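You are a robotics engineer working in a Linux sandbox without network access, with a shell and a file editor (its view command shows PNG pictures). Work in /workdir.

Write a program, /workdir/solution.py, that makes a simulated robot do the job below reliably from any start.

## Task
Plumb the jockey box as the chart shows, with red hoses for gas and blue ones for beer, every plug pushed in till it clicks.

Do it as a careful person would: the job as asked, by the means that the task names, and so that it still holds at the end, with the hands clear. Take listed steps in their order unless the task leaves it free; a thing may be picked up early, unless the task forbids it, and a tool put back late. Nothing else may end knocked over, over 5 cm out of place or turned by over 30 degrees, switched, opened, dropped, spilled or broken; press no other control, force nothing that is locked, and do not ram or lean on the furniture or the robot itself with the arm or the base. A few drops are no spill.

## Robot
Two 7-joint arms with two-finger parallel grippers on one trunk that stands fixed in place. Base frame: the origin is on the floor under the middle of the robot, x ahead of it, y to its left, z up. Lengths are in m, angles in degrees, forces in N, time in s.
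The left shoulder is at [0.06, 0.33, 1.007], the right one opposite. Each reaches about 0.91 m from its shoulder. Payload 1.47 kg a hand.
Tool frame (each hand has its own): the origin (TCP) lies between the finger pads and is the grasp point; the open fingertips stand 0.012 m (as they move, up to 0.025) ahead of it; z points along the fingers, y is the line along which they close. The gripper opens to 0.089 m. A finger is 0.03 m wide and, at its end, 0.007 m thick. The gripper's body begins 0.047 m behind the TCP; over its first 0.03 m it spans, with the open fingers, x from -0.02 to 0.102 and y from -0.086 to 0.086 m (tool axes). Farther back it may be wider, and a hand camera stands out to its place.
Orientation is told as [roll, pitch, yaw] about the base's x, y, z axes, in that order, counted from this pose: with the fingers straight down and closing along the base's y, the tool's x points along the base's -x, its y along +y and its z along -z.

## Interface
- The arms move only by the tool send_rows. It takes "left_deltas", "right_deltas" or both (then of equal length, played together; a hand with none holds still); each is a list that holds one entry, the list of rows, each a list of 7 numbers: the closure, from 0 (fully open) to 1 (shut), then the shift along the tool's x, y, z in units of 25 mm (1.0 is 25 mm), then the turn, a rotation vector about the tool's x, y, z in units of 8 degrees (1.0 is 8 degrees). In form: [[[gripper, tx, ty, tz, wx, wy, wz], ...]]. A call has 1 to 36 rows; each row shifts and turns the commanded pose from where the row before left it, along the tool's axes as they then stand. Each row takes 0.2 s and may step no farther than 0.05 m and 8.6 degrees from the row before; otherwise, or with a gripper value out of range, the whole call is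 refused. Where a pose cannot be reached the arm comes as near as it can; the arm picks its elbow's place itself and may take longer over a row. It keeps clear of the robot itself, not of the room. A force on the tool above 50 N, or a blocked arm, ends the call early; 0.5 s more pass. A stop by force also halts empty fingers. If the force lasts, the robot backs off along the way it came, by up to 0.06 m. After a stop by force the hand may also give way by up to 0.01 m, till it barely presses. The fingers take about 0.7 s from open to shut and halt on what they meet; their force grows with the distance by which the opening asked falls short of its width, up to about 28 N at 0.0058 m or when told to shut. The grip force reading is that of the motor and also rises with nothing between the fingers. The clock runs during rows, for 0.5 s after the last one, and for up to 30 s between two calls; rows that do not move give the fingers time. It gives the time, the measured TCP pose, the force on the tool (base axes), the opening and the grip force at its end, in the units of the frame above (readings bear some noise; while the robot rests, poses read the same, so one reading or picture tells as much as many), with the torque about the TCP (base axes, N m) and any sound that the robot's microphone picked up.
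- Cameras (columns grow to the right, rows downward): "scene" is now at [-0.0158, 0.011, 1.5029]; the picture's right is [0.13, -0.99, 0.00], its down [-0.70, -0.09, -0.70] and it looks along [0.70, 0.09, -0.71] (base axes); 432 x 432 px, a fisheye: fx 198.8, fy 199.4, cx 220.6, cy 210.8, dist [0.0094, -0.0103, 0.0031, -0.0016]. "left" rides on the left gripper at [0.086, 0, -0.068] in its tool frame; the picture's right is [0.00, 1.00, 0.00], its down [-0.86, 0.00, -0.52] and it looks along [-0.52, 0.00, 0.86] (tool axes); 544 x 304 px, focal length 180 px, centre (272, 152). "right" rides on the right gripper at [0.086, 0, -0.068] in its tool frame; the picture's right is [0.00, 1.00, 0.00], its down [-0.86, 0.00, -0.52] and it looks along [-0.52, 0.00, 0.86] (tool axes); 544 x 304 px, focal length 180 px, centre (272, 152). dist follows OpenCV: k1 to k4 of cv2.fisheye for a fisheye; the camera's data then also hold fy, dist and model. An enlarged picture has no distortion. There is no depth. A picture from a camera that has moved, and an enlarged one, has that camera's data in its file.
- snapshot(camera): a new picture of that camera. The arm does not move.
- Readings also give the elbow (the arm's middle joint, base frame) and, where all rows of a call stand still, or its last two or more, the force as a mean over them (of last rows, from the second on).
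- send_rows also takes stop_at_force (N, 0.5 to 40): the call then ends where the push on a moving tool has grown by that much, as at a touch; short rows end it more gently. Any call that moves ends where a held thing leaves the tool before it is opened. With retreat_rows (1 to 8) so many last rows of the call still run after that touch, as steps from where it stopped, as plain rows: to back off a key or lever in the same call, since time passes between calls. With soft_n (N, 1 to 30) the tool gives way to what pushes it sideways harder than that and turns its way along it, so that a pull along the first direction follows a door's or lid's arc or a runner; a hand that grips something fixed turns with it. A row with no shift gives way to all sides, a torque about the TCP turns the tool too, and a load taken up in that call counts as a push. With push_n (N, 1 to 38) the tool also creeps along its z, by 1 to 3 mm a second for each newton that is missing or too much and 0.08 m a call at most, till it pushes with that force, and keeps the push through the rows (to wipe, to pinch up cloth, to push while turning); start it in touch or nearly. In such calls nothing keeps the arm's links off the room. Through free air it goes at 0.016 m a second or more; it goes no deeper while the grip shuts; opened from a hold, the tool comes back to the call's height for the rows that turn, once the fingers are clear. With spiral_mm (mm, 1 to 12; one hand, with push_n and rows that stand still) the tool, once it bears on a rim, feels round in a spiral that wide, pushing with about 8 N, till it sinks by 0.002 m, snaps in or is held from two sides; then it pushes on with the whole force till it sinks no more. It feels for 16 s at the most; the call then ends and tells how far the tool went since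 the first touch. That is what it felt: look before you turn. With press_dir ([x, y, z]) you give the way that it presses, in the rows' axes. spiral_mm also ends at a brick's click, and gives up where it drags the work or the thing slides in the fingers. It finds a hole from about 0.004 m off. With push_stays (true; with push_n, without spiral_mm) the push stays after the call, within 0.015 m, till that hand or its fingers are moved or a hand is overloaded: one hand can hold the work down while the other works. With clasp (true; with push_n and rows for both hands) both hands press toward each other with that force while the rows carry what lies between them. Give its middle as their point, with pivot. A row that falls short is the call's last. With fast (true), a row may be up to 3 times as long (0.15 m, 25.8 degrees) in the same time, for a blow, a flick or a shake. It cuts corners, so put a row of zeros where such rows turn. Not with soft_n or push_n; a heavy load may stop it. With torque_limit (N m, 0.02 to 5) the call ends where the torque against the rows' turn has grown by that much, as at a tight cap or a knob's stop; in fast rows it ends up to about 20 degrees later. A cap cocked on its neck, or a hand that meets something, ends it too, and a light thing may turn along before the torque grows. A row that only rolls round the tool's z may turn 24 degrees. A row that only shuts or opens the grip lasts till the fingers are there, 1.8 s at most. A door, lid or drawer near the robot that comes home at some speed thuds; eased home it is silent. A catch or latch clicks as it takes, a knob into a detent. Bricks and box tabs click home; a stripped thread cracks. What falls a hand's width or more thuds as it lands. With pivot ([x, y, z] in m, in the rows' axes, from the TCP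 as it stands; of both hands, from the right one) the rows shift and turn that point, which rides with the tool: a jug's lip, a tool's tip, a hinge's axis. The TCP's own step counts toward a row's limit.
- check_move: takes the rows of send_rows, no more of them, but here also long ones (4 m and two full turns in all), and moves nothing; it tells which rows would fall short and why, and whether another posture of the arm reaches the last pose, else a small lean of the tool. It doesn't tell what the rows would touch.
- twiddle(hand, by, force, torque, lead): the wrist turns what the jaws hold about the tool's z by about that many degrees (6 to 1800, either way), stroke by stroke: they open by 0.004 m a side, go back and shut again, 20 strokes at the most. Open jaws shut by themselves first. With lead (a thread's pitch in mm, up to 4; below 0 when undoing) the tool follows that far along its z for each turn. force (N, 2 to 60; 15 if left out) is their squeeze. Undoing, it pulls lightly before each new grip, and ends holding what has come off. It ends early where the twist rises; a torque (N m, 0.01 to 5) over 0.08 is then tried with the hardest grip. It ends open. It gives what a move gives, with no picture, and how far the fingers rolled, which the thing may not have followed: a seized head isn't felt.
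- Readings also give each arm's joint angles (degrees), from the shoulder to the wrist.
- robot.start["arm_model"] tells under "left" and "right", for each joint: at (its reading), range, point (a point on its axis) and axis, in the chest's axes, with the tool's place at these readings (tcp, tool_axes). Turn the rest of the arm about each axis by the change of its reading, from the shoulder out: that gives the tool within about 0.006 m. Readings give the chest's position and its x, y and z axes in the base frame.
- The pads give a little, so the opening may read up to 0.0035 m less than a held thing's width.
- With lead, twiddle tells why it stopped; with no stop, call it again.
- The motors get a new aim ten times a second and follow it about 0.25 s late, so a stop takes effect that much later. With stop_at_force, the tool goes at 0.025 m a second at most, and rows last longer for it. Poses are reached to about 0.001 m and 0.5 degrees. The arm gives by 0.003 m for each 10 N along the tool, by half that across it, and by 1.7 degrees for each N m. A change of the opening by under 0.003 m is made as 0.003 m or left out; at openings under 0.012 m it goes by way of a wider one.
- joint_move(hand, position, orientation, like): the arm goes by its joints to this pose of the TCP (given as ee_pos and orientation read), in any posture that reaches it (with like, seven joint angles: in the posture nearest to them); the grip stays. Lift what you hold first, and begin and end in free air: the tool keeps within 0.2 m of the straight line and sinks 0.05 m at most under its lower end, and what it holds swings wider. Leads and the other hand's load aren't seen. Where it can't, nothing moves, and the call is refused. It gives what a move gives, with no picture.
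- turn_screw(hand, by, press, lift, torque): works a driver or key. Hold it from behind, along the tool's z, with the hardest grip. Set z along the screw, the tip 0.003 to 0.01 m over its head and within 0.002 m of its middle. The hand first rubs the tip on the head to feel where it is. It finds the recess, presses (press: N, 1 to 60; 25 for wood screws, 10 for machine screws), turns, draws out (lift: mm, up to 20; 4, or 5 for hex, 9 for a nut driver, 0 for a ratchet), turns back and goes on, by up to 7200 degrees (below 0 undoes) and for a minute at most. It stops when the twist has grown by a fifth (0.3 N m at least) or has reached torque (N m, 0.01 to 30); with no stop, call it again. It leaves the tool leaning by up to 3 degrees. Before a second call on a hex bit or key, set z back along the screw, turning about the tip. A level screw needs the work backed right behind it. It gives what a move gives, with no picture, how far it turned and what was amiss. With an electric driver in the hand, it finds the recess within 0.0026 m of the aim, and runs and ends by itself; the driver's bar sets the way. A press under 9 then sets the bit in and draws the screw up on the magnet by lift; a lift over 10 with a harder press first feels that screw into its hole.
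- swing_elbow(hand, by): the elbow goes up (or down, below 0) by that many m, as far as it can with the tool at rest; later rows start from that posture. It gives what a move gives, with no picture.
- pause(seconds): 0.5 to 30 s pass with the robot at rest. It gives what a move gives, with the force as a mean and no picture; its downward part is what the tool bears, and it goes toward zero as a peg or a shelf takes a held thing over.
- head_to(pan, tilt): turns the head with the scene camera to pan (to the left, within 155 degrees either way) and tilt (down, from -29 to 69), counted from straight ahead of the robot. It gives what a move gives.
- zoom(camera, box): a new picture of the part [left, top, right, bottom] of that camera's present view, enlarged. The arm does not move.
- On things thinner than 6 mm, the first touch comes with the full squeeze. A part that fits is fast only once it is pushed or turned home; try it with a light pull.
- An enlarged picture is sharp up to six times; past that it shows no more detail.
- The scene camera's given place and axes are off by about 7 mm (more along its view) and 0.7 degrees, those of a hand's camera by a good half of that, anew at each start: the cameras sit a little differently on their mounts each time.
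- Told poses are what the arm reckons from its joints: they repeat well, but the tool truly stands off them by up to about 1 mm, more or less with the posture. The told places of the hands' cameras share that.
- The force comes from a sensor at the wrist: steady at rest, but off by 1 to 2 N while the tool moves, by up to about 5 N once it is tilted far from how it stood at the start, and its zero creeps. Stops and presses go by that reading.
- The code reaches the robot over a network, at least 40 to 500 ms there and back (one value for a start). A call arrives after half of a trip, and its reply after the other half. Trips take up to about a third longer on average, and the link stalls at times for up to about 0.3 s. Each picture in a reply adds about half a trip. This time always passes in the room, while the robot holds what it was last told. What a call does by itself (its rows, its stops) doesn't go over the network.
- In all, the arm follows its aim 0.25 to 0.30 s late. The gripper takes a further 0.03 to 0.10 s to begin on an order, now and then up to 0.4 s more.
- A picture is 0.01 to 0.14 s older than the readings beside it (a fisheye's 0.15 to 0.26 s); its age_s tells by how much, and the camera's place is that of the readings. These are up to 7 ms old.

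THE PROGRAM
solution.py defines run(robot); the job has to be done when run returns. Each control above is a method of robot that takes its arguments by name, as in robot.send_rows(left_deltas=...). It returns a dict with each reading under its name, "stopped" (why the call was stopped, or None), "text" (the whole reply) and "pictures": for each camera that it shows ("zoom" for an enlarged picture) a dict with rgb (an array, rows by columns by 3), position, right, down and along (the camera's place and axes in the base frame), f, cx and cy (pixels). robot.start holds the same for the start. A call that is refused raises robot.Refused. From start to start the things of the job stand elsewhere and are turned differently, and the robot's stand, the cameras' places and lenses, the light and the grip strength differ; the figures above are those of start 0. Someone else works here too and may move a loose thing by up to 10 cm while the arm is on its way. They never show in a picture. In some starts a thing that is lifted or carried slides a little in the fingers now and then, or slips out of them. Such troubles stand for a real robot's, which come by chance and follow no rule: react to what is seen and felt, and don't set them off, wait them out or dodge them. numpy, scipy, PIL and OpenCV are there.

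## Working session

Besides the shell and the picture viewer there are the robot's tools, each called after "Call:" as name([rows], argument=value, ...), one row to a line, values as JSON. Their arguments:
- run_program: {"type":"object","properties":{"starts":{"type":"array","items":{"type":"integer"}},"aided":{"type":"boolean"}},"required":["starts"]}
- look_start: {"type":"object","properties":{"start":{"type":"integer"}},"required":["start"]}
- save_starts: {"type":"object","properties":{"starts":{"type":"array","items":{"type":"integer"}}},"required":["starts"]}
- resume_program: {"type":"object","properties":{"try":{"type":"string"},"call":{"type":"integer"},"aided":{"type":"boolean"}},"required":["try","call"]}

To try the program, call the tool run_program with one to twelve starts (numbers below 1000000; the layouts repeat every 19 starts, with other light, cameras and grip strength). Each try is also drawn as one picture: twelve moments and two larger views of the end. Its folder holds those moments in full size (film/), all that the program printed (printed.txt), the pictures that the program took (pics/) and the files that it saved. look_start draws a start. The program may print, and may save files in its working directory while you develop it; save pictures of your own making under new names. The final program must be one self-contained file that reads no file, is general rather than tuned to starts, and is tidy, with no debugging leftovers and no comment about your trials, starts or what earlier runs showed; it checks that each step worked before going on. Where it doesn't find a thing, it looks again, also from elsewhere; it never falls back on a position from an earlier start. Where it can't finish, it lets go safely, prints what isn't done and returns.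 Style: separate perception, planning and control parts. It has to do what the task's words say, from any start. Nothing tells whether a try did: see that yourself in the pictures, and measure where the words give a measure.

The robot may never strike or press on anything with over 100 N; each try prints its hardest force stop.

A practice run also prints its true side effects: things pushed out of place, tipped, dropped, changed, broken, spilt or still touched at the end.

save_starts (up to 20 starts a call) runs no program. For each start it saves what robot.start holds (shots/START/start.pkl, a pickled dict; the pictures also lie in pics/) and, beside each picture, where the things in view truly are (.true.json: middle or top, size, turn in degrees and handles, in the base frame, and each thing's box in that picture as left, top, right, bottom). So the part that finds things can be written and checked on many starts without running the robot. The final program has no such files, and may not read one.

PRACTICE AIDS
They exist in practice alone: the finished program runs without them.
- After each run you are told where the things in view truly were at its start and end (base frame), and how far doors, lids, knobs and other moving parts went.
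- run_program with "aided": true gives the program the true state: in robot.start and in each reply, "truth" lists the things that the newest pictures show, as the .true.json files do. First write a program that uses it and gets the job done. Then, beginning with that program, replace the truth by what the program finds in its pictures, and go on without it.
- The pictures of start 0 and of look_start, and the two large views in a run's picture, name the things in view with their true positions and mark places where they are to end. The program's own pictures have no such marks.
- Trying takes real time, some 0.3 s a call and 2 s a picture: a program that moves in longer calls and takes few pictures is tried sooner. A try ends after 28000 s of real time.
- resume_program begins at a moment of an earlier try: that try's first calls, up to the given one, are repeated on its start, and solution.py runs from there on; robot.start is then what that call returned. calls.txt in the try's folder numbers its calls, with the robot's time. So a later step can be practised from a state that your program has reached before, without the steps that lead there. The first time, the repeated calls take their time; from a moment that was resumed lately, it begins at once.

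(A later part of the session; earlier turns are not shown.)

```bash
cd /workdir && cat devtail.py mk.py ed.py sm.py st.py svm.py scm.py common.py t16.py; ls; ls runs | tail -30; nproc
```

```text
# ---------------- dev only
import pickle as _pk, time as _t
_LOG=open('log.txt','w') if __name__!='sol' else None
def note(*a):
    s=' '.join(str(x) for x in a)
    if _LOG: _LOG.write(s+'\n'); _LOG.flush()
def trace(h,options):
    r=h.reply
    extra=[l for l in r['text'].split('\n') if not l.startswith(('left_','right_','chest','head pan','time_s')) and 'joints allow' not in l and l.strip()]
    n=h.name
    note(f"   t{r['time_s']} {n[0]} {h.point.round(4).tolist()} {r[n+'_orientation']} F{r[n+'_ft_force']} T{r[n+'_torque']} w{r[n+'_width']} q{np.round(r[n+'_joint angles']).astype(int).tolist()}",options or '',extra or '')
def keep(name,obj):
    if _LOG: _pk.dump(obj,open(name+'.pkl','wb'))
def plain(v): return dict(rgb=v.rgb,position=v.position,axes=v.axes,f=v.f,centre=v.centre)
def note_bench(job,sightings,mounts):
    b=job.bench
    note('table',round(b.table,4),[(s[0][0],s[2].kind[:3],s[3] is not None) for s in sightings if s[0]!='scene'])
    note({c:(np.r_[o[:3]*1000,np.degrees(o[3:])]).round(1).tolist() for c,o in mounts.items()})
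    for f in b.fixtures: note('  ',f.kind,f.drinks,(f.points*1000).round(1).tolist(),round(np.linalg.norm(f.points[0]-f.points[1])*1000,1))
_N=[0]
def note_survey(job,top,sv):
    _N[0]+=1
    def nm(e): return 'none' if e is None else (f'P({e.face[0]:.2f},{e.face[1]:.2f},{np.degrees(bearing(e.axis)):.0f},{e.score:.2f})' if isinstance(e,Plug) else f'S({e.fixture.kind[:3]},{e.drink})')
    note(f'SURVEY {_N[0]} call {getattr(job.head.robot,"_n","")}',{k:round(float(v),1) for k,v in sv.certainty.items()},[f'{h.colour[0]} {nm(h.ends[0])}-{nm(h.ends[1])} {arc_lengths(h.path)[-1]:.3f} b{h.burden:.1f}' for h in sv.hoses])
    if not _LOG: return
    a=top.rgb[:,:,::-1].copy()
    cv2.imwrite(f'top{_N[0]:02d}.png',a)
    for h,c in zip(sv.hoses,[(0,255,255),(255,0,255),(0,255,0),(255,255,255)]):
        cv2.polylines(a,[np.round(top.project(h.path)).astype(np.int32)],False,c,2)
    for p in sv.plugs:
        u=np.round(top.project([p.at(-0.03),p.at(0.03)])).astype(int); cv2.arrowedLine(a,tuple(u[0]),tuple(u[1]),(0,0,0),2)
    cv2.imwrite(f'sv{_N[0]:02d}.jpg',a)
    b=job.bench
    keep(f'state{_N[0]:02d}',dict(top=dict(plain(top),rgb=None),table=b.table,colour=b.colour,outline=b.outline,fixtures=[(f.kind,f.points,f.drinks) for f in b.fixtures],filled=[s.filled for s in b.sockets],mounts={'scene':job.head.mount,**{n:h.mount for n,h in job.hands.items()}}))
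def plan_text(plan):
    out=[]
    for e in plan:
        g=e.grasp; d=np.degrees
        out.append(f"{g.hand[0].upper()} {g.colour[0]}{'' if g.plug else f' hose{g.behind:.2f}'}({g.pose[0]:.2f},{g.pose[1]:.2f},{d(g.pose[3]):.0f}"+(f",r{d(g.pose[5]):.0f}" if g.pose[5] else '')+f") o{g.opening*1000:.0f} -> "
          +(f"{e.socket.fixture.kind[:3]}-{e.socket.drink}@{d(e.carry[-1][3 if e.socket.on_keg else 5]):.0f}" if e.socket else f"({e.carry[-1][0]:.2f},{e.carry[-1][1]:.2f},{d(e.carry[-1][3]):.0f})"))
    return ' & '.join(out)
def note_plan(plan):
    note('PLAN',plan_text(plan))
def resume_hand(robot,name,yaw,pitch,closure=1.0):
    h=Hand(robot,name); h.closure=closure; h.pose=pose_at(h.point,np.radians(yaw),np.radians(pitch)); return h
_H=[0]
def note_held(hand,what,grip,v=None):
    _H[0]+=1
    v=v or hand.view([hand.point],0.03)
    keep(f'held{_H[0]:02d}',dict(view=plain(v),tool=hand.tool,lean=grip.lean,tip=grip.tip.copy(),what=what,width=hand.read('width'),hand=hand.name))
    note(f'   held{_H[0]:02d}',what,(grip.tip*1000).round(1),'call',getattr(hand.robot,'_n',''))
def load_bench(path):
    s=_pk.load(open(path,'rb'))
    b=Bench(s['table'],[Fixture(k,p,d) for k,p,d in s['fixtures']],s['colour'],s['outline'])
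    b.sockets=[Socket(f,i) for f in b.fixtures for i in (0,1)]
    for k,f in zip(b.sockets,s['filled']): k.filled=f
    return b,s
_S=[0,0]
def note_sight(view,grasp,found):
    _S[0]+=1
    if found: note(f'   sight{_S[0]:02d}',((found[0]-grasp.pose[:3])*1000).round(1),np.degrees(found[1]-grasp.pose[3]).round(1))
    else: note(f'   sight{_S[0]:02d} none')
    keep(f'sight{_S[0]:02d}',dict(view=plain(view),pose=grasp.pose,colour=grasp.colour,plug=grasp.plug is not None))
def note_scene(job):
    _S[1]+=1
    a=job.head.robot.zoom(camera='scene',box=[110,105,330,265])['pictures']['zoom']['rgb']
    cv2.imwrite(f'scene{_S[1]:02d}.jpg',a[:,:,::-1]); note(f'   scene{_S[1]:02d} call',getattr(job.head.robot,'_n',''))
import glob,sys,re
# mk.py [final|dev|<extra file>]: join the parts
mode=sys.argv[1] if len(sys.argv)>1 else 'dev'
src=''.join(open(f).read() for f in sorted(glob.glob('/workdir/src/*.py')))
open('/workdir/sol.py','w').write(src+open('/workdir/devtail.py').read())
if mode=='final':
    src=''.join(l for l in src.splitlines(True) if '#DEV' not in l)
    open('/workdir/solution.py','w').write(src.rstrip()+'\n')
elif mode!='lib':
    extra=open('/workdir/devtail.py').read()
    if mode!='dev': extra+=open(mode).read()
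    open('/workdir/solution.py','w').write(src+extra)
def sub(f,a,b,n=1):
    s=open(f).read(); assert s.count(a)==n,(f,a,s.count(a)); open(f,'w').write(s.replace(a,b))
def cut(f,a,z,b):
    s=open(f).read(); i=s.index(a); j=s.index(z,i) if z else len(s); open(f,'w').write(s[:i]+b+s[j:])
H,P,O,B,M,L,C,J=['/workdir/src/'+n for n in ('0_head.py','1_perception.py','2_hoses.py','3_bench.py','4_model.py','5_plans.py','6_control.py','7_job.py')]
import sys,re,glob
# short summary of logs
for d in sys.argv[1:]:
    d=sorted(glob.glob(f'/workdir/runs/*_start{d}'))[-1]
    print('==',d[-12:],end=''); out=''
    for l in open(d+'/log.txt'):
        l=l.rstrip()
        if l.startswith('SURVEY'):
            m=re.match(r'SURVEY (\d+) call (\d*) (\{.*?\})',l); c=list(eval(m[3].replace('inf','999')).values())
            out+=f'\n S{m[1]}@{m[2]}'+(f' c{c[0]:.0f},{c[1]:.0f}' if any(0<x<25 for x in c) else '')+(' NONE' if 'none' in l else '')
        elif l.startswith('PLAN'): out+=' '+l[5:].replace('0.','.').replace(' o32','').replace('@-0','').replace(' -> ','>')
        elif l.startswith('   mouth'): out+=' m'+l.split()[-1] if not 3<float(l.split()[-1])<8 else ''
        elif l.startswith('   pressed'):
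            t=l.split(); out+=' P'+t[1]+('+' if t[2]=='True' else '-'+t[3])
        elif l.startswith('   ring'):
            t=l.split('plug')[1]; v=[float(x) for x in re.findall(r'-?\d+\.?\d*',t)]
            if float(l.split()[1])<0.6: out+=' r'+l.split()[1]
            if v[0]<0.24 or max(map(abs,v[1:4]))>3 or abs(v[4])>6: out+=' h'+re.sub(r'\s+',' ',t).strip()
        elif l.startswith('   check'): out+='x'
        elif l.startswith('   scene'): last=l.split()[0][5:]; out+=f' s{last}' if out.rstrip()[-1:]=='!' else ''
        elif not l.startswith(('   ','table','{')): out+=' !'+l.replace('TROUBLE ','').replace('the ','')[:60]+'!'
    print(out)
import sys,glob,re
for s in sys.argv[1:]:
    d=sorted(glob.glob(f'/workdir/runs/*_start{s}'))[-1]; S=''
    L=open(d+'/log.txt').read().split('\n')
    for i,l in enumerate(L):
        if l.startswith('SURVEY'): S=l.split()[1]
        if l.startswith('TROUBLE') and ('stopped' in l or 'lifted' in l):
            j=i-1
            while j>i-8 and not re.search(r"\['(?!stops so|heard)|', '",L[j]): j-=1
            if j==i-8: j=i-1
            t=re.sub(r"'stops so far[^']*',? ?|T\[.*?\] |\{'stop_at_force': |\}|; the commanded pose is now the measured one",'',L[j])
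            print(s,'S'+S,re.sub(r'(\.\d\d\d)\d',r'\1',t.strip())[:330])
import sys,glob,cv2,numpy as np
d=sorted(glob.glob(f'/workdir/runs/*_start{sys.argv[1]}'))[-1] if sys.argv[1].isdigit() else sys.argv[1]
ks=[int(k) for k in sys.argv[2:]] or range(1,len(glob.glob(d+'/sv*.jpg'))+1)
cols=2 if len(ks)<=4 else 3 if len(ks)<=12 else 4
W=1680//cols; ims=[]
for k in ks:
    a=cv2.imread(f'{d}/sv{k:02d}.jpg')[120:900,150:1550]
    a=cv2.resize(a,(W,int(W*780/1400)),interpolation=cv2.INTER_AREA); cv2.putText(a,str(k),(5,25),0,0.8,(0,255,255),2); ims.append(a)
while len(ims)%cols: ims.append(ims[0]*0)
cv2.imwrite('/workdir/v/sv.png',np.vstack([np.hstack(ims[i:i+cols]) for i in range(0,len(ims),cols)]))
import sys,glob,cv2,numpy as np
ims=[]
for a in sys.argv[1:]:
    s,ks=a.split(':'); d=sorted(glob.glob(f'/workdir/runs/*_start{s}'))[-1]
    for k in ks.split(','):
        im=cv2.imread(f'{d}/scene{int(k):02d}.jpg'); im=cv2.resize(im,(560,402),interpolation=cv2.INTER_AREA); cv2.putText(im,f'{s}:{k}',(5,25),0,0.8,(0,255,255),2); ims.append(im)
cols=3 if len(ims)!=4 else 2
while len(ims)%cols: ims.append(ims[0]*0)
cv2.imwrite('/workdir/v/sc.png',np.vstack([np.hstack(ims[i:i+cols]) for i in range(0,len(ims),cols)]))
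from ds import *; from sol import *; import sol, time, os, pickle
def layouts():
    """(top, bench, survey) per layout, cached tops"""
    out={}
    for s,l in sorted(logs().items(),key=lambda kv:kv[0]%19):
        views=[View.of(t) for t in l['tiles']]
        top=table_view(views,0.74)
        fx,h=find_fixtures(top)
        for f in fx:
            f.points=top.at_height(top.project(f.points),0.74+KINDS[f.kind][2]); f.drinks=DRINKS if f.kind!='keg' else (DRINKS[int(f.middle[1]<0)],)*2
        b=Bench(0.74,fx); b.colour,b.outline=find_table(top,0.74,fx); b.sockets=[Socket(f,i) for f in fx for i in (0,1)]
        yield s%19,top,b,survey_table(top,0.74,b.colour,b.sockets)
from common import *
import sys
# play the planner through, assuming every plan works
for k,top,b,sv in layouts():
    if len(sys.argv)>1 and str(k) not in sys.argv[1:]: continue
    print('==',k,[f'{h.colour[0]}{h.burden:.1f}' for h in sv.hoses])
    while sv.hoses:
        t0=time.time(); P=next(plans(sv,b),None)
        if P is None: print('   none'); break
        print('  ',plan_text(P),f'{time.time()-t0:.0f}s')
        if len(P)<2: break
        h=sv.hose_of(P[0].grasp.plug)
        for e in P: e.socket.filled=True
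        sv.hoses.remove(h); sv.plugs=[p for p in sv.plugs if p not in h.ends]
        mine=np.vstack([h.path]+[[p.at(r)] for p in h.ends for r in np.arange(-0.04,0.016,0.002)])
        rest=[x.path for x in sv.hoses]+[[p.at(r)] for p in sv.plugs for r in np.arange(-0.04,0.016,0.002)]
        d=cKDTree(mine[:,:2]).query(sv.clutter[:,:2])[0]; e=cKDTree(np.vstack(rest+[[[9,9,9]]])[:,:2]).query(sv.clutter[:,:2])[0]
        sv.clutter=sv.clutter[(d>0.016)|(e<np.maximum(d,0.004))]
        for x in sv.hoses: x.burden=0
        weigh_burdens(top,sv.hoses)
armdev.py
common.py
dev.py
devtail.py
ds.py
e1.py
e2.py
e3.py
ed.py
exp.py
exp1.py
lib0.py
mk.py
mont.py
pics
runs
scm.py
shots
sm.py
sol.py
solution.py
src
src_v1
st.py
start0
svm.py
t1.py
t10.py
t11.py
t12.py
t13.py
t14.py
t15.py
t16.py
t2.py
t3.py
t4.py
t5.py
t6.py
t7.py
t8.py
t9.py
v
viz.py
009_start36
009_start37
009_start38
009_start39
009_start40
010_start38
010_start41
010_start42
011_start38
011_start41
012_start38
013_start46
014_start46
015_start46
016_start46
017_start46
018_start46
019_start46
020_start46
021_start46
022_start43
022_start50
022_start59
022_start60
023_start78
023_start83
023_start85
023_start89
023_start92
023_start93
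2
```

View /workdir/v/lay0.png

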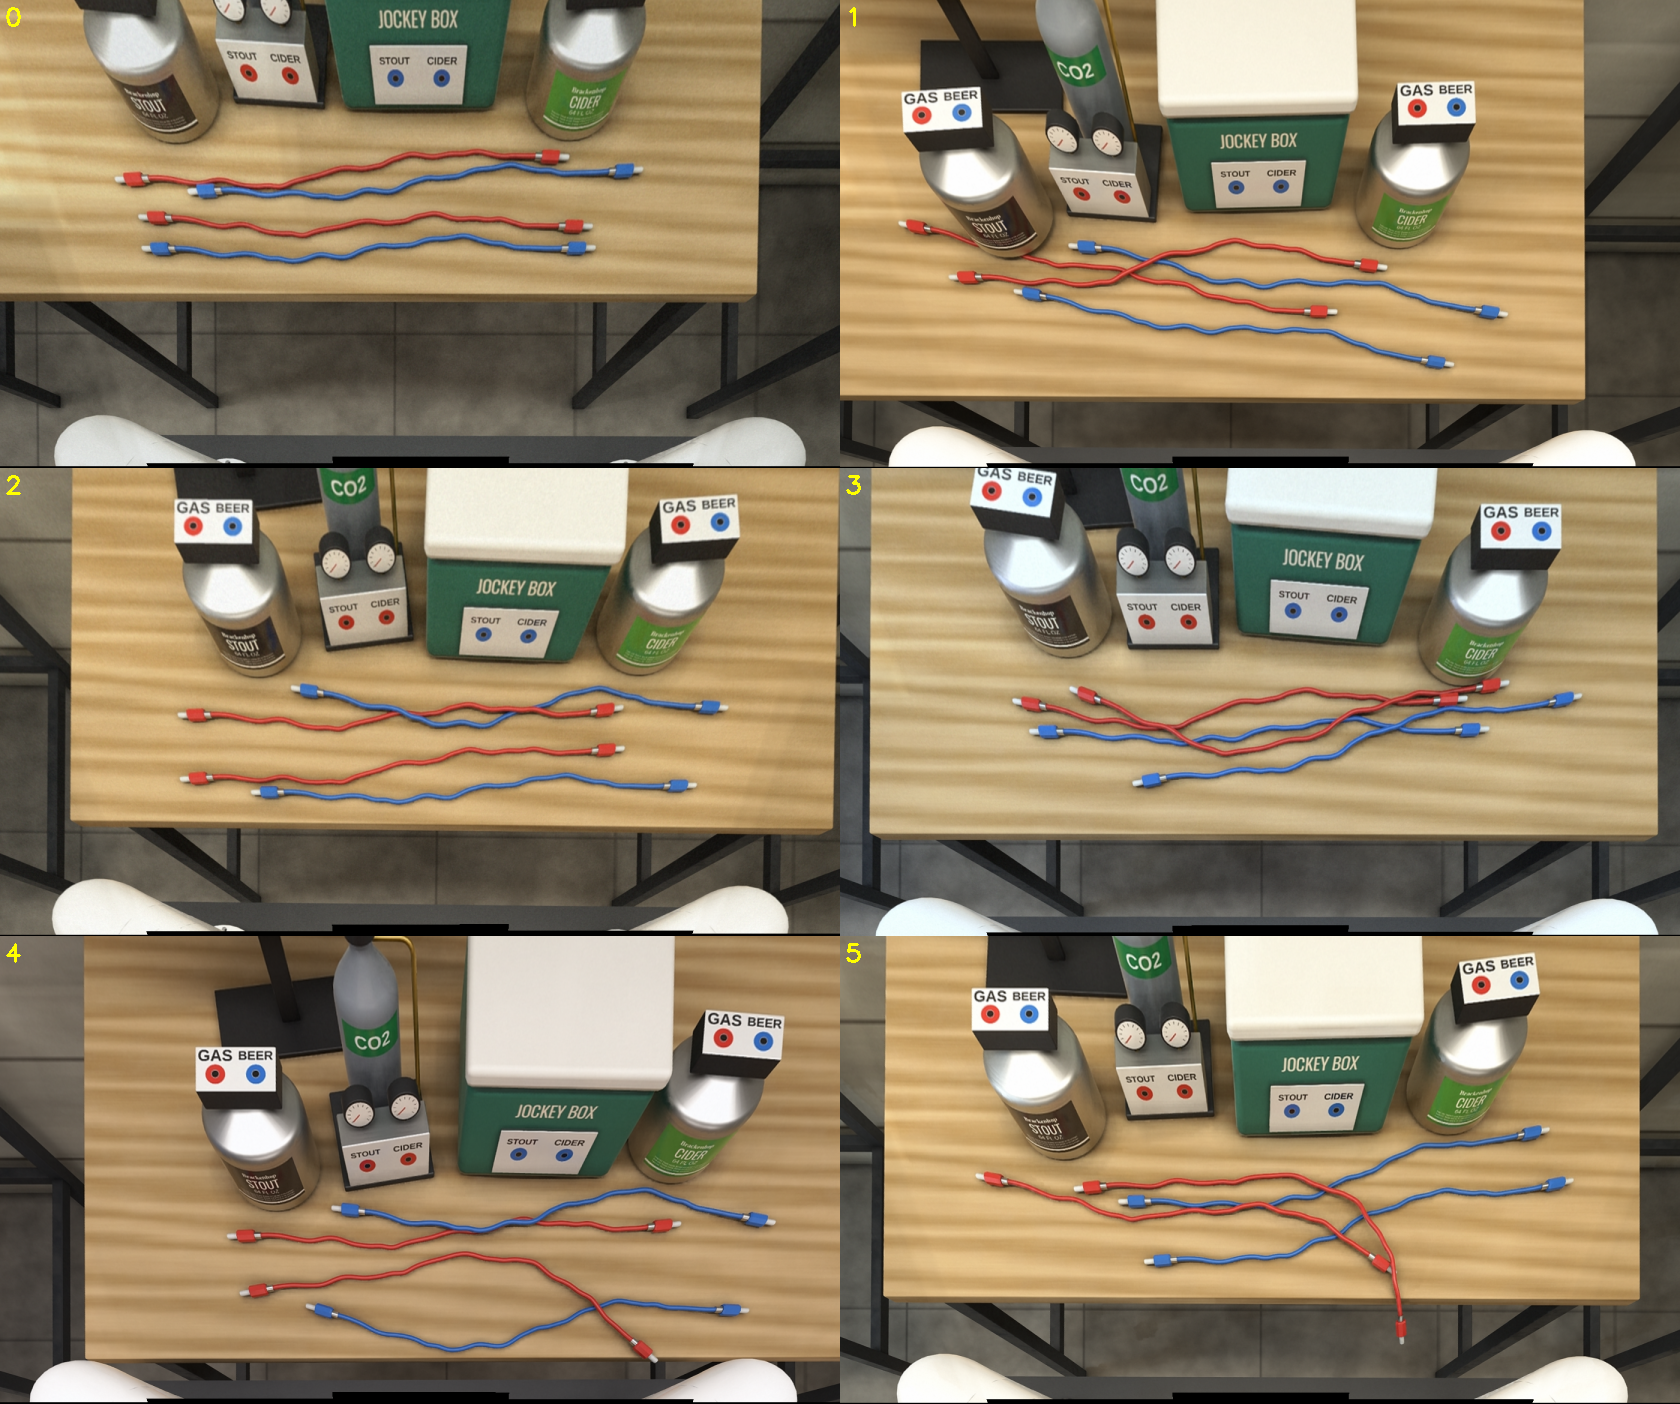

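```bash
cd /workdir && python sm.py 78 83 85 89 92 93; ls runs/023_start89 | head -60; cat runs/023_start89/printed.txt | head -40
```

```text
== /023_start78
 S1@64 R r(.42,-.30,-86)>reg-stout & L r(.37,.37,95)>keg-stout@120 P5+ P6+
 S2@141 L b(.35,.25,92)>box-cider & R b(.36,-.42,-88)>keg-cider@-120 P7+ P5+
 S3@216 R b(.50,-.47,-93)>box-stout & L b(.51,.18,73)>keg-stout@150 P5+ P6+
 S4@292 L r(.52,.54,72)>reg-cider@-17 & R r(.35,-.10,-123)>keg-cider@-150 P7+ P7+
 S5@370
== /023_start83
 S1@67 L b(.50,.38,92)>box-cider & R b(.51,-.30,-89)>keg-cider@-120 P5+ P6+
 S2@142 R r(.54,-.20,-98,r9) o27>reg-stout@26 & L r(.54,.47,90,r-9) o27>keg-stout@120 P8+ P21-4.3 P7+
 S3@260 R b(.47,-.34,-85)>box-stout & L b(.40,.34,96)>keg-stout@150 P6+ P21-3.1 P8+
 S4@369 L r(.47,.49,91)>reg-cider & R r(.49,-.19,-90)>keg-cider@-150 P5+ P7+
 S5@446
== /023_start85
 S1@64 L b(.36,.24,94)>box-cider & R b(.40,-.43,-84,r9) o27>keg-cider@-120 P8+ P5+
 S2@141 NONE R b(.24,-.46,-93)>box-stout & L b(.28,.21,87) o27>keg-stout@120 !hose could not be lifted! s04
 S3@191 NONE R b(.24,-.46,-93)>box-stout & L b(.28,.21,86)>keg-stout@120 m0.3 P5+ P5+
 S4@268 NONE L r hose.33(.43,.02,281) o26>(.29,.01,261)
 S5@302 c1,0 NONE L r hose.36(.29,.01,91) o18>(.37,.13,91)
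 S6@335 NONE R r hose.15(.40,-.04,-46) o18>(.35,-.16,-66)
 S7@367 c10,0 NONE L r hose.18(.37,.11,53) o18>(.36,.15,73)
 S8@400 c10,0 NONE R r(.44,-.22,-17,r9) o27>reg-stout & L r(.44,.27,51,r-9) o27>keg-stout@120 !hose could not be lifted! s16
 S9@450 c10,0 NONE R r(.44,-.22,-16,r9) o27>reg-stout & L r(.44,.27,53)>keg-stout@120 m2.7 P8+ P8+
 S10@530 NONE R r hose.06(.33,-.25,-90) o26>(.37,-.24,-70)
 S11@562 L r(.32,.36,84)>reg-cider & R r(.39,-.30,-67)>keg-cider@-150 P8+ P4+
 S12@638
== /023_start89
 S1@67 R r(.34,-.32,-89) o23>reg-stout & L r(.33,.36,91)>keg-stout@120 P5+ P5+
 S2@141 L b(.27,.15,94)>box-cider & R b(.30,-.53,-86)>keg-cider@-120 h0.21 [ 0.8 0.8 -0.7] 1.0 P8+ P5+
 S3@220 R r hose.23(.44,-.02,-273) o26>(.30,-.02,-253)
 S4@254 L r(.40,.17,47)>reg-cider & R r(.36,-.47,-93)>keg-cider@-150 P5+ h0.21 [ 0.1 1.1 -1. ] -0.9 P4+
 S5@329 R b(.39,-.50,-89,r9) o27>box-stout & L b(.33,.16,95)>keg-stout@150 !blue hose does not lie where it was seen! s12
 S6@369 R b(.39,-.50,-91,r9) o27>box-stout & L b(.33,.16,95)>keg-stout@150 !blue hose does not lie where it was seen! s13
 S7@408 R b hose.09(.44,-.31,21) o18>(.33,.11,21) !blue hose does not lie where it was seen! s14
 S8@429 R b hose.23(.34,-.41,-309) o26>(.31,-.27,-269) !right hand was stopped on its way! s15
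 S9@454 R b hose.23(.34,-.41,-309) o26>(.31,-.27,-269) !right hand was stopped on its way! s16
 S10@479 R b hose.24(.33,-.42,-311) o26>(.31,-.27,-271) !right hand was stopped on its way! s17
 S11@503 R b hose.24(.33,-.42,-311) o26>(.31,-.27,-271) !right hand was stopped on its way! s18
 S12@527 R b hose.13(.40,-.34,-307) o18>(.32,-.27,-267) !right hand was stopped on its way! s19
 S13@552 R b(.29,-.46,-132)>box-stout !right hand was stopped on its way! s20
 S14@572 R b(.29,-.46,-132)>box-stout !right hand was stopped on its way! s21
 S15@592 R b hose.21(.35,-.40,-311) o18>(.31,-.27,-271) !right hand was stopped on its way! s22
 S16@617
 S17@627
== /023_start92
 S1@67 R r(.53,-.28,-91)>reg-stout@17 & L r(.54,.39,90,r-9) o27>keg-stout@120 !left hand was stopped on its way! s01
 S2@108 R r(.53,-.28,-91)>reg-stout@17 & L r(.54,.39,90,r-9) o27>keg-stout@120 !right hand was stopped on its way! s02
 S3@132 R r(.53,-.28,-91)>reg-stout@17 & L r(.54,.39,90,r-9) o27>keg-stout@120 !right hand was stopped on its way! s03
 S4@156 L b(.40,.35,78)>box-cider & R b(.45,-.29,-93)>keg-cider@-120 h0.22 [ 0.2 -0.6 0.1] 0.3 P12+ P7+
 S5@240 R r(.39,-.24,-96)>reg-stout@17 & L r(.49,.43,82)>keg-stout@120 P5+ P6+
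 S6@315 R b(.49,-.39,-90)>box-stout & L b(.36,.26,129)>keg-stout@150 P6+ P7+
 S7@391 L r(.54,.39,90,r-9) o27>reg-cider !left hand was stopped on its way! s13
 S8@416
 S9@426
== /023_start93
 S1@67 R r(.45,-.17,-84) o23>reg-stout@9 & L r(.37,.49,87)>keg-stout@120 h0.34 [ 3.1 0.9 -1.2] -0.4 P8+ P5+
 S2@143 c999,15 NONE R r hose.10(.47,-.18,-100) o26>(.43,-.28,-100)
 S3@176 c999,15 NONE L r hose.04(.45,.24,80) o26>(.40,.20,100) !left hand was stopped on its way! s06
 S4@199 c999,15 NONE L r hose.04(.45,.24,81) o26>(.41,.20,121) !left hand was stopped on its way! s07
 S5@222 c999,15 NONE L r hose.06(.45,.23,75) o26>(.41,.30,75)
 S6@255 c999,15 NONE L r(.43,.36,78)>reg-cider & R r(.42,-.30,-90)>keg-cider@-120 !hose could not be lifted! s10
 S7@307 c999,15 NONE L r(.41,.33,52)>reg-cider & R r(.42,-.30,-87)>keg-cider@-120 !hose could not be lifted! s11
 S8@358 L b hose.21(.29,.08,89) o26>(.35,.08,69)
 S9@399 L b hose.12(.35,.17,103) o26>(.30,.27,83)
 S10@432 L b(.31,.39,85)>box-cider & R b(.33,-.28,-83)>keg-cider@-120 h0.22 [-0.1 -0.1 -0.9] 0.3 P5+ P5+
 S11@507 L b hose.06(.34,.29,63) o18>(.38,.37,63) !left hand was stopped on its way! s19
 S12@538 L b hose.06(.34,.29,64) o18>(.38,.37,64)
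 S13@580 R b hose.04(.36,-.19,-85) o26>(.35,-.28,-85) !right hand was stopped on its way! s22
 S14@611 R b(.37,-.23,-76)>box-stout & L b(.41,.42,68)>keg-stout@150 !right hand was stopped on its way! s23
 S15@635 R r hose.10(.41,-.20,-89) o26>(.37,-.22,-89)
 S16@669 L r hose.04(.40,.23,67) o26>(.41,.32,67)
 S17@702 L r(.44,.36,65)>reg-cider & R r(.33,-.29,-93)>keg-cider@-150 P6+ h0.2 [ 0.1 -0.2 -1.8] 1.3 !plug has slipped in fingers! s30
 S18@771 NONE R r(.39,-.34,-99)>keg-cider@-150 !red hose does not lie where it was seen! s31
 S19@792 NONE
calls.txt
film
film.png
held01.pkl
held02.pkl
held03.pkl
held04.pkl
held05.pkl
held06.pkl
log.txt
pics
printed.txt
scene01.jpg
scene02.jpg
scene03.jpg
scene04.jpg
scene05.jpg
scene06.jpg
scene07.jpg
scene08.jpg
scene09.jpg
scene10.jpg
scene11.jpg
scene12.jpg
scene13.jpg
scene14.jpg
scene15.jpg
scene16.jpg
scene17.jpg
scene18.jpg
scene19.jpg
scene20.jpg
scene21.jpg
scene22.jpg
sight01.pkl
sight02.pkl
sight03.pkl
sight04.pkl
sight05.pkl
sight06.pkl
sight07.pkl
sight08.pkl
sight09.pkl
sight10.pkl
sight11.pkl
sight12.pkl
sight13.pkl
sight14.pkl
sight15.pkl
sight16.pkl
sight17.pkl
sight18.pkl
solution.py
state01.pkl
state02.pkl
state03.pkl
state04.pkl
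state05.pkl
state06.pkl
state07.pkl
the blue hose does not lie where it was seen; trying again
the blue hose does not lie where it was seen; trying again
the blue hose does not lie where it was seen; trying again
the right hand was stopped on its way; trying again
the right hand was stopped on its way; trying again
the right hand was stopped on its way; trying again
the right hand was stopped on its way; trying again
the right hand was stopped on its way; trying again
the right hand was stopped on its way; trying again
the right hand was stopped on its way; trying again
the right hand was stopped on its way; trying again
not done: ['the blue stout socket of the box', 'the blue stout socket of the keg']
```

View /workdir/v/lay1.png

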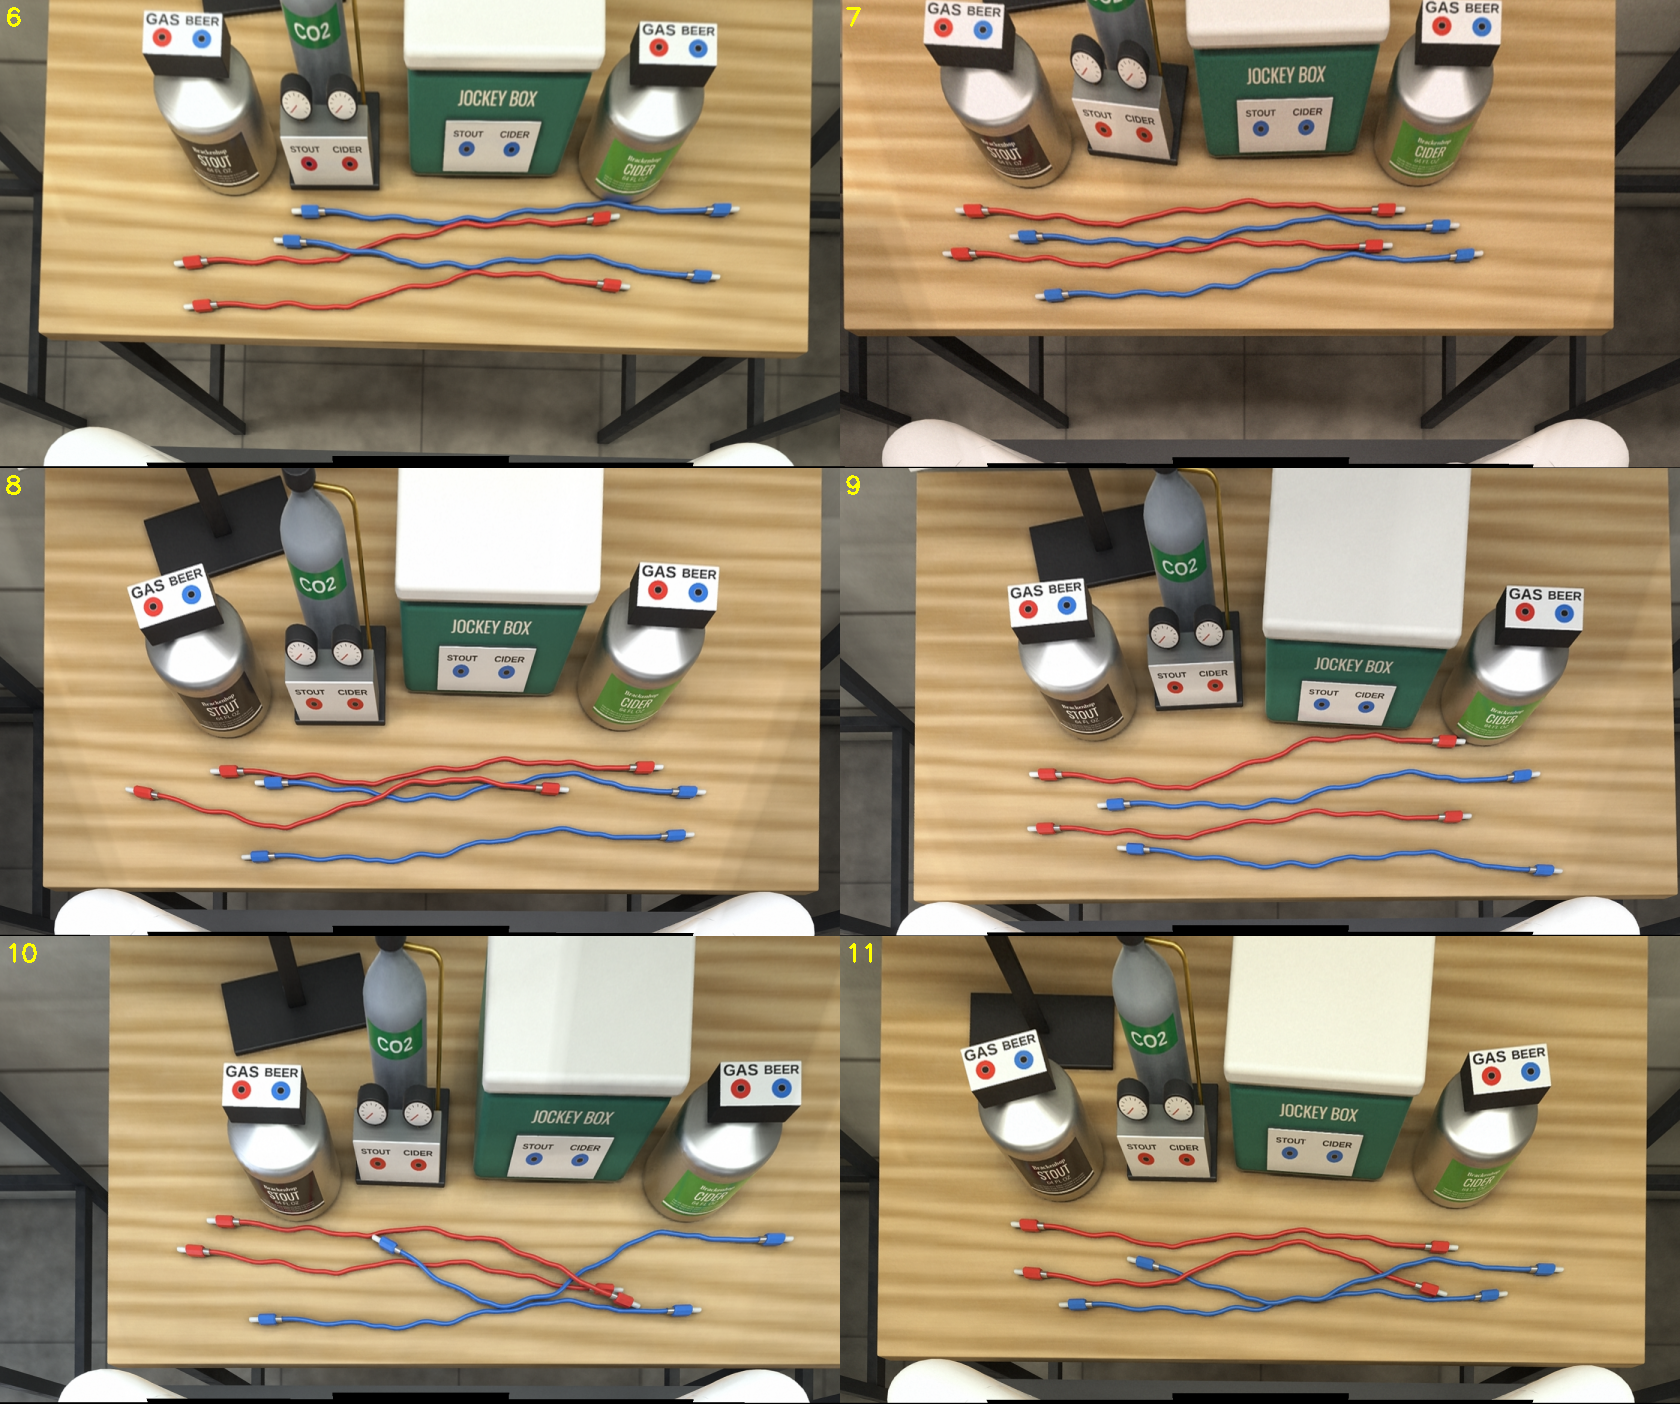

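View /workdir/v/lay2.png

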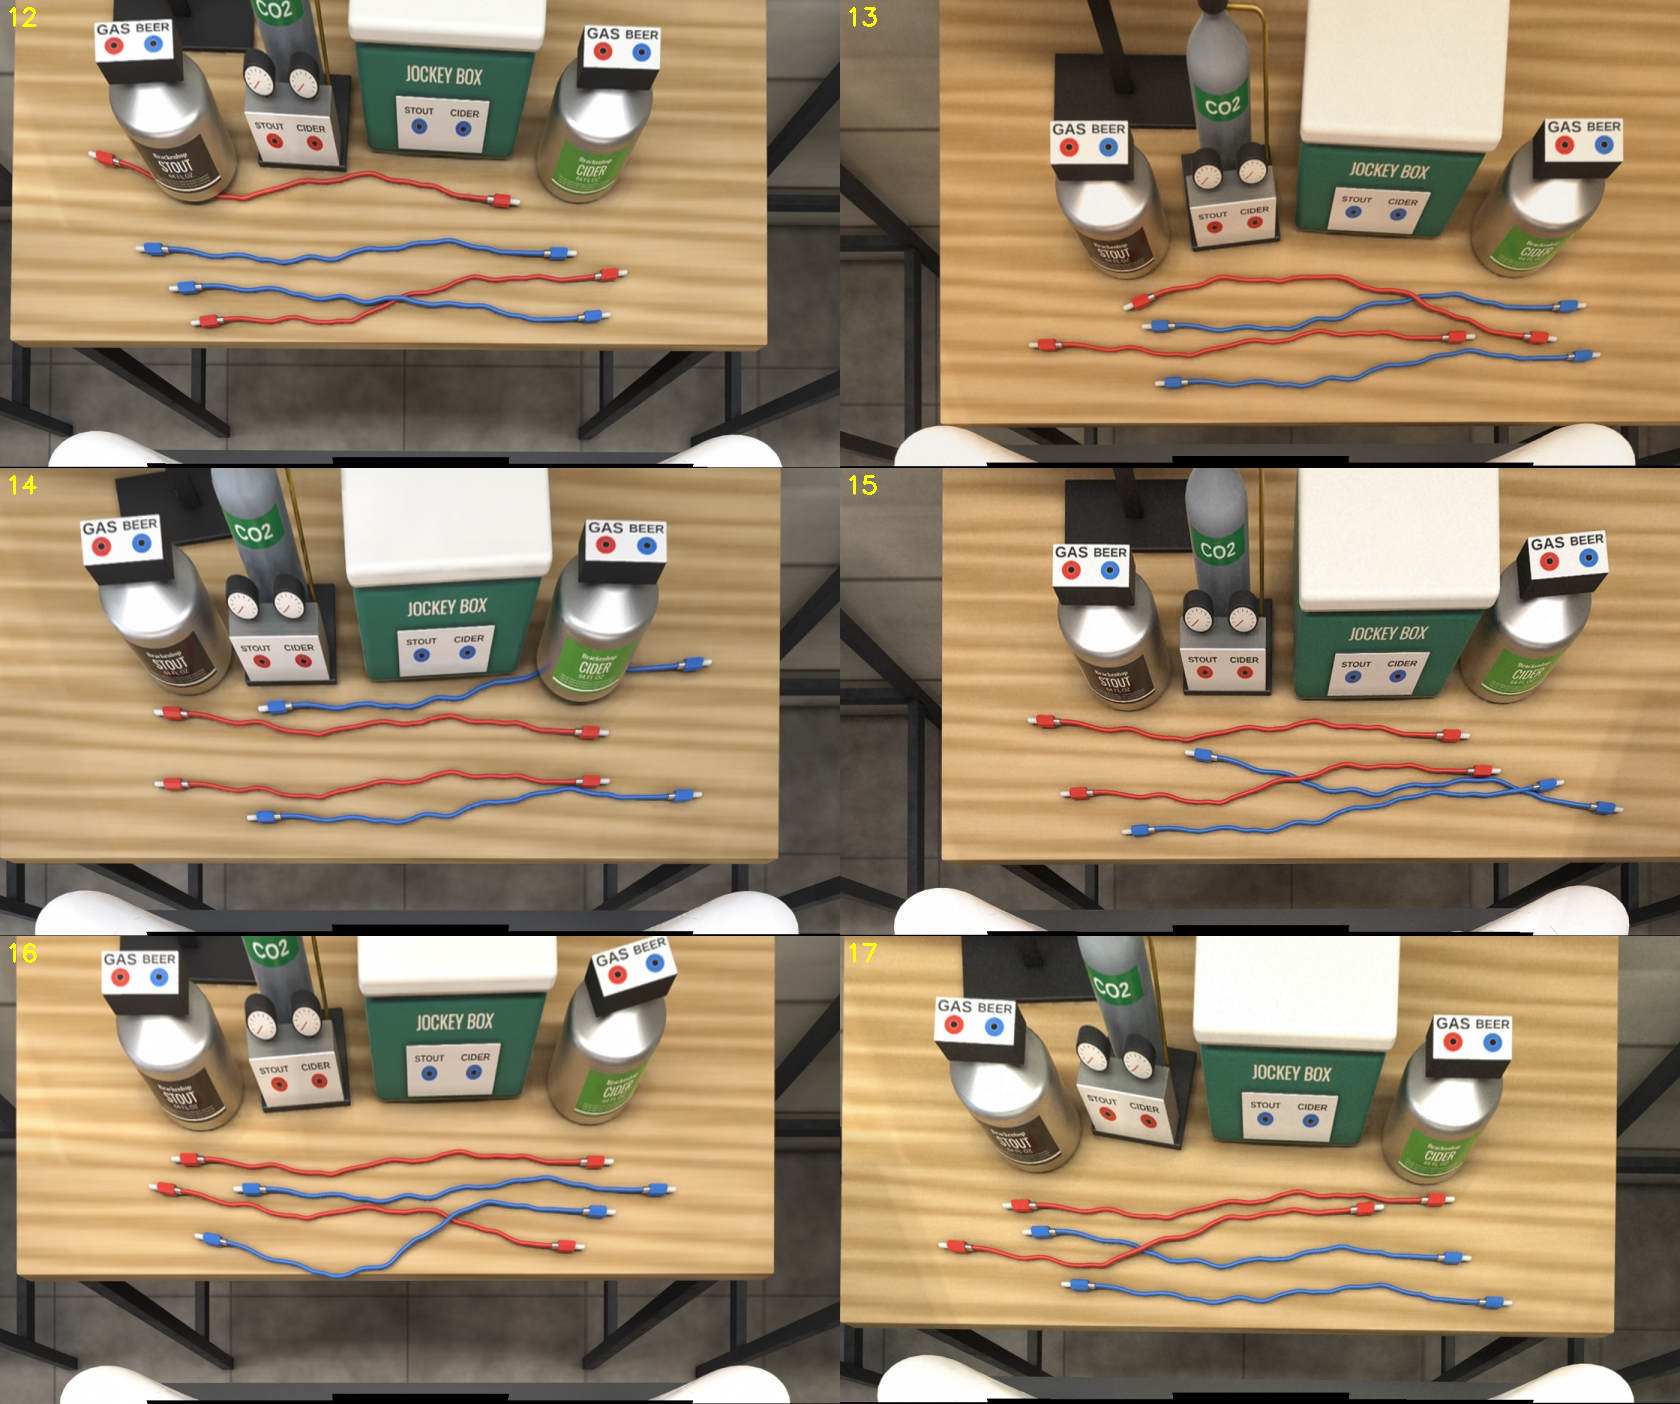

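```bash
cd /workdir && python svm.py 93 1 2 3 6 8 10 11 14 17
```

```text
(no output)
```

View /workdir/v/sv.png

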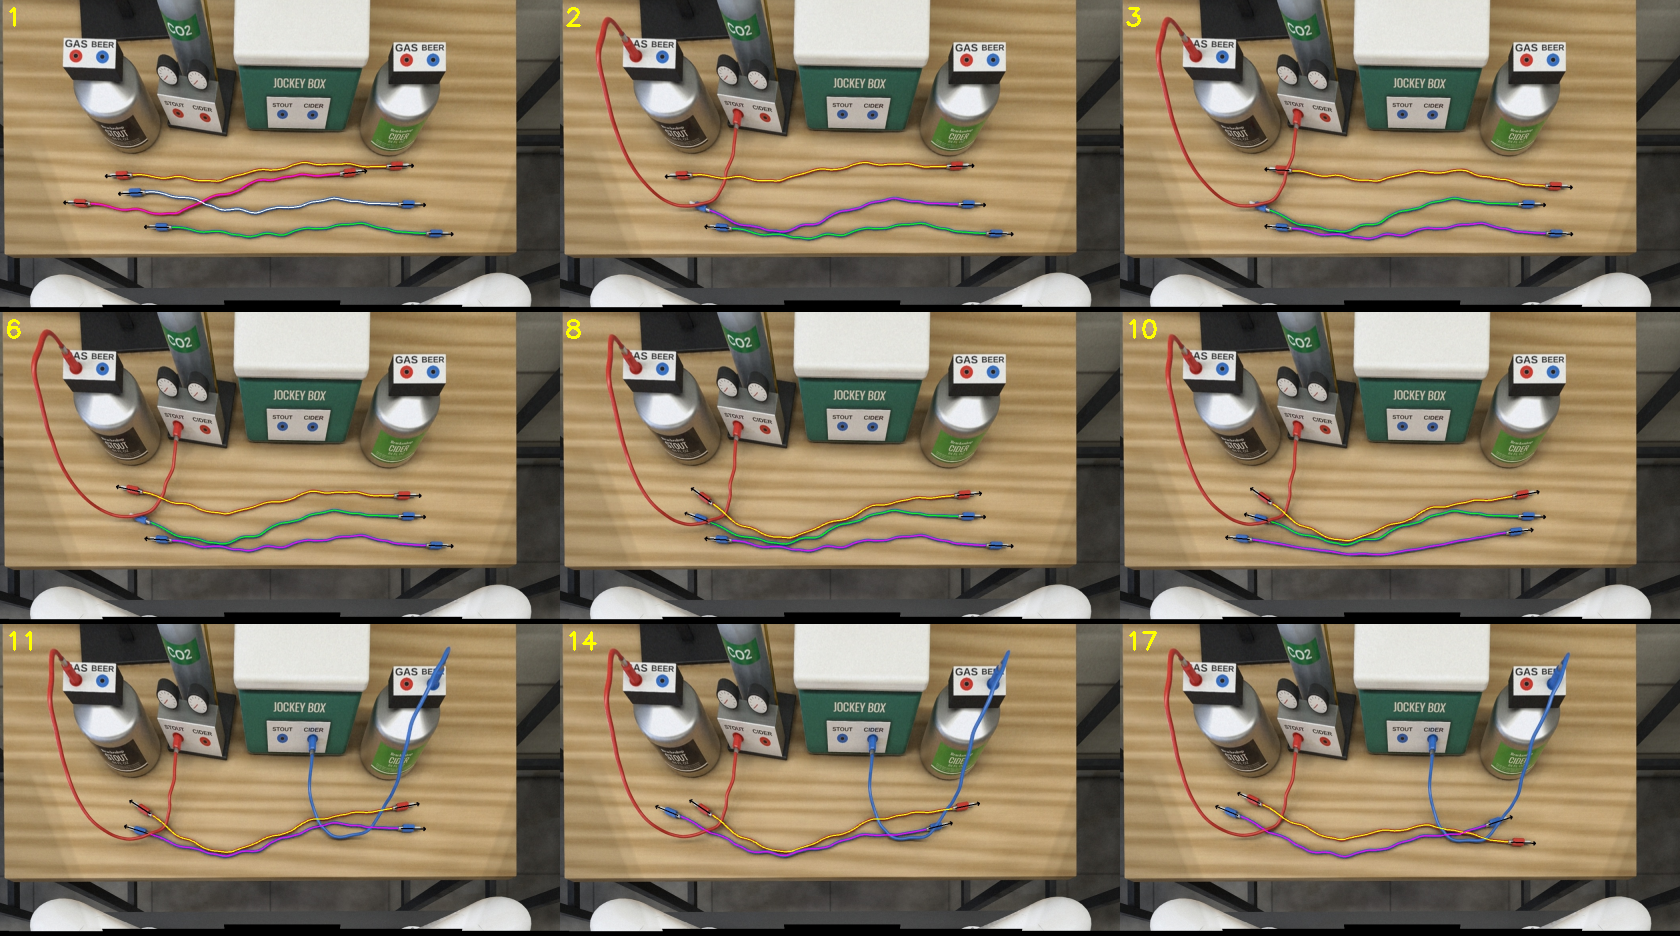

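```bash
cd /workdir && python - <<'E'
import cv2,numpy as np
ims=[]
for d,k in (('78',4),('78',5),('83',4),('83',5),('85',12),('89',5)):
    a=cv2.imread(f'runs/023_start{d}/top{k:02d}.png')[60:840,150:1550]
    a=cv2.resize(a,(840,468),interpolation=cv2.INTER_AREA); cv2.putText(a,f'{d}:{k}',(5,25),0,0.8,(0,255,255),2); ims.append(a)
cv2.imwrite('v/sv.png',np.vstack([np.hstack(ims[i:i+2]) for i in range(0,6,2)]))
E
ls runs/023_start78/film
```

```text
00_0s.png
01_30s.png
02_51s.png
03_84s.png
04_117s.png
05_168s.png
06_209s.png
07_279s.png
08_352s.png
09_453s.png
10_541s.png
11_643s.png
```

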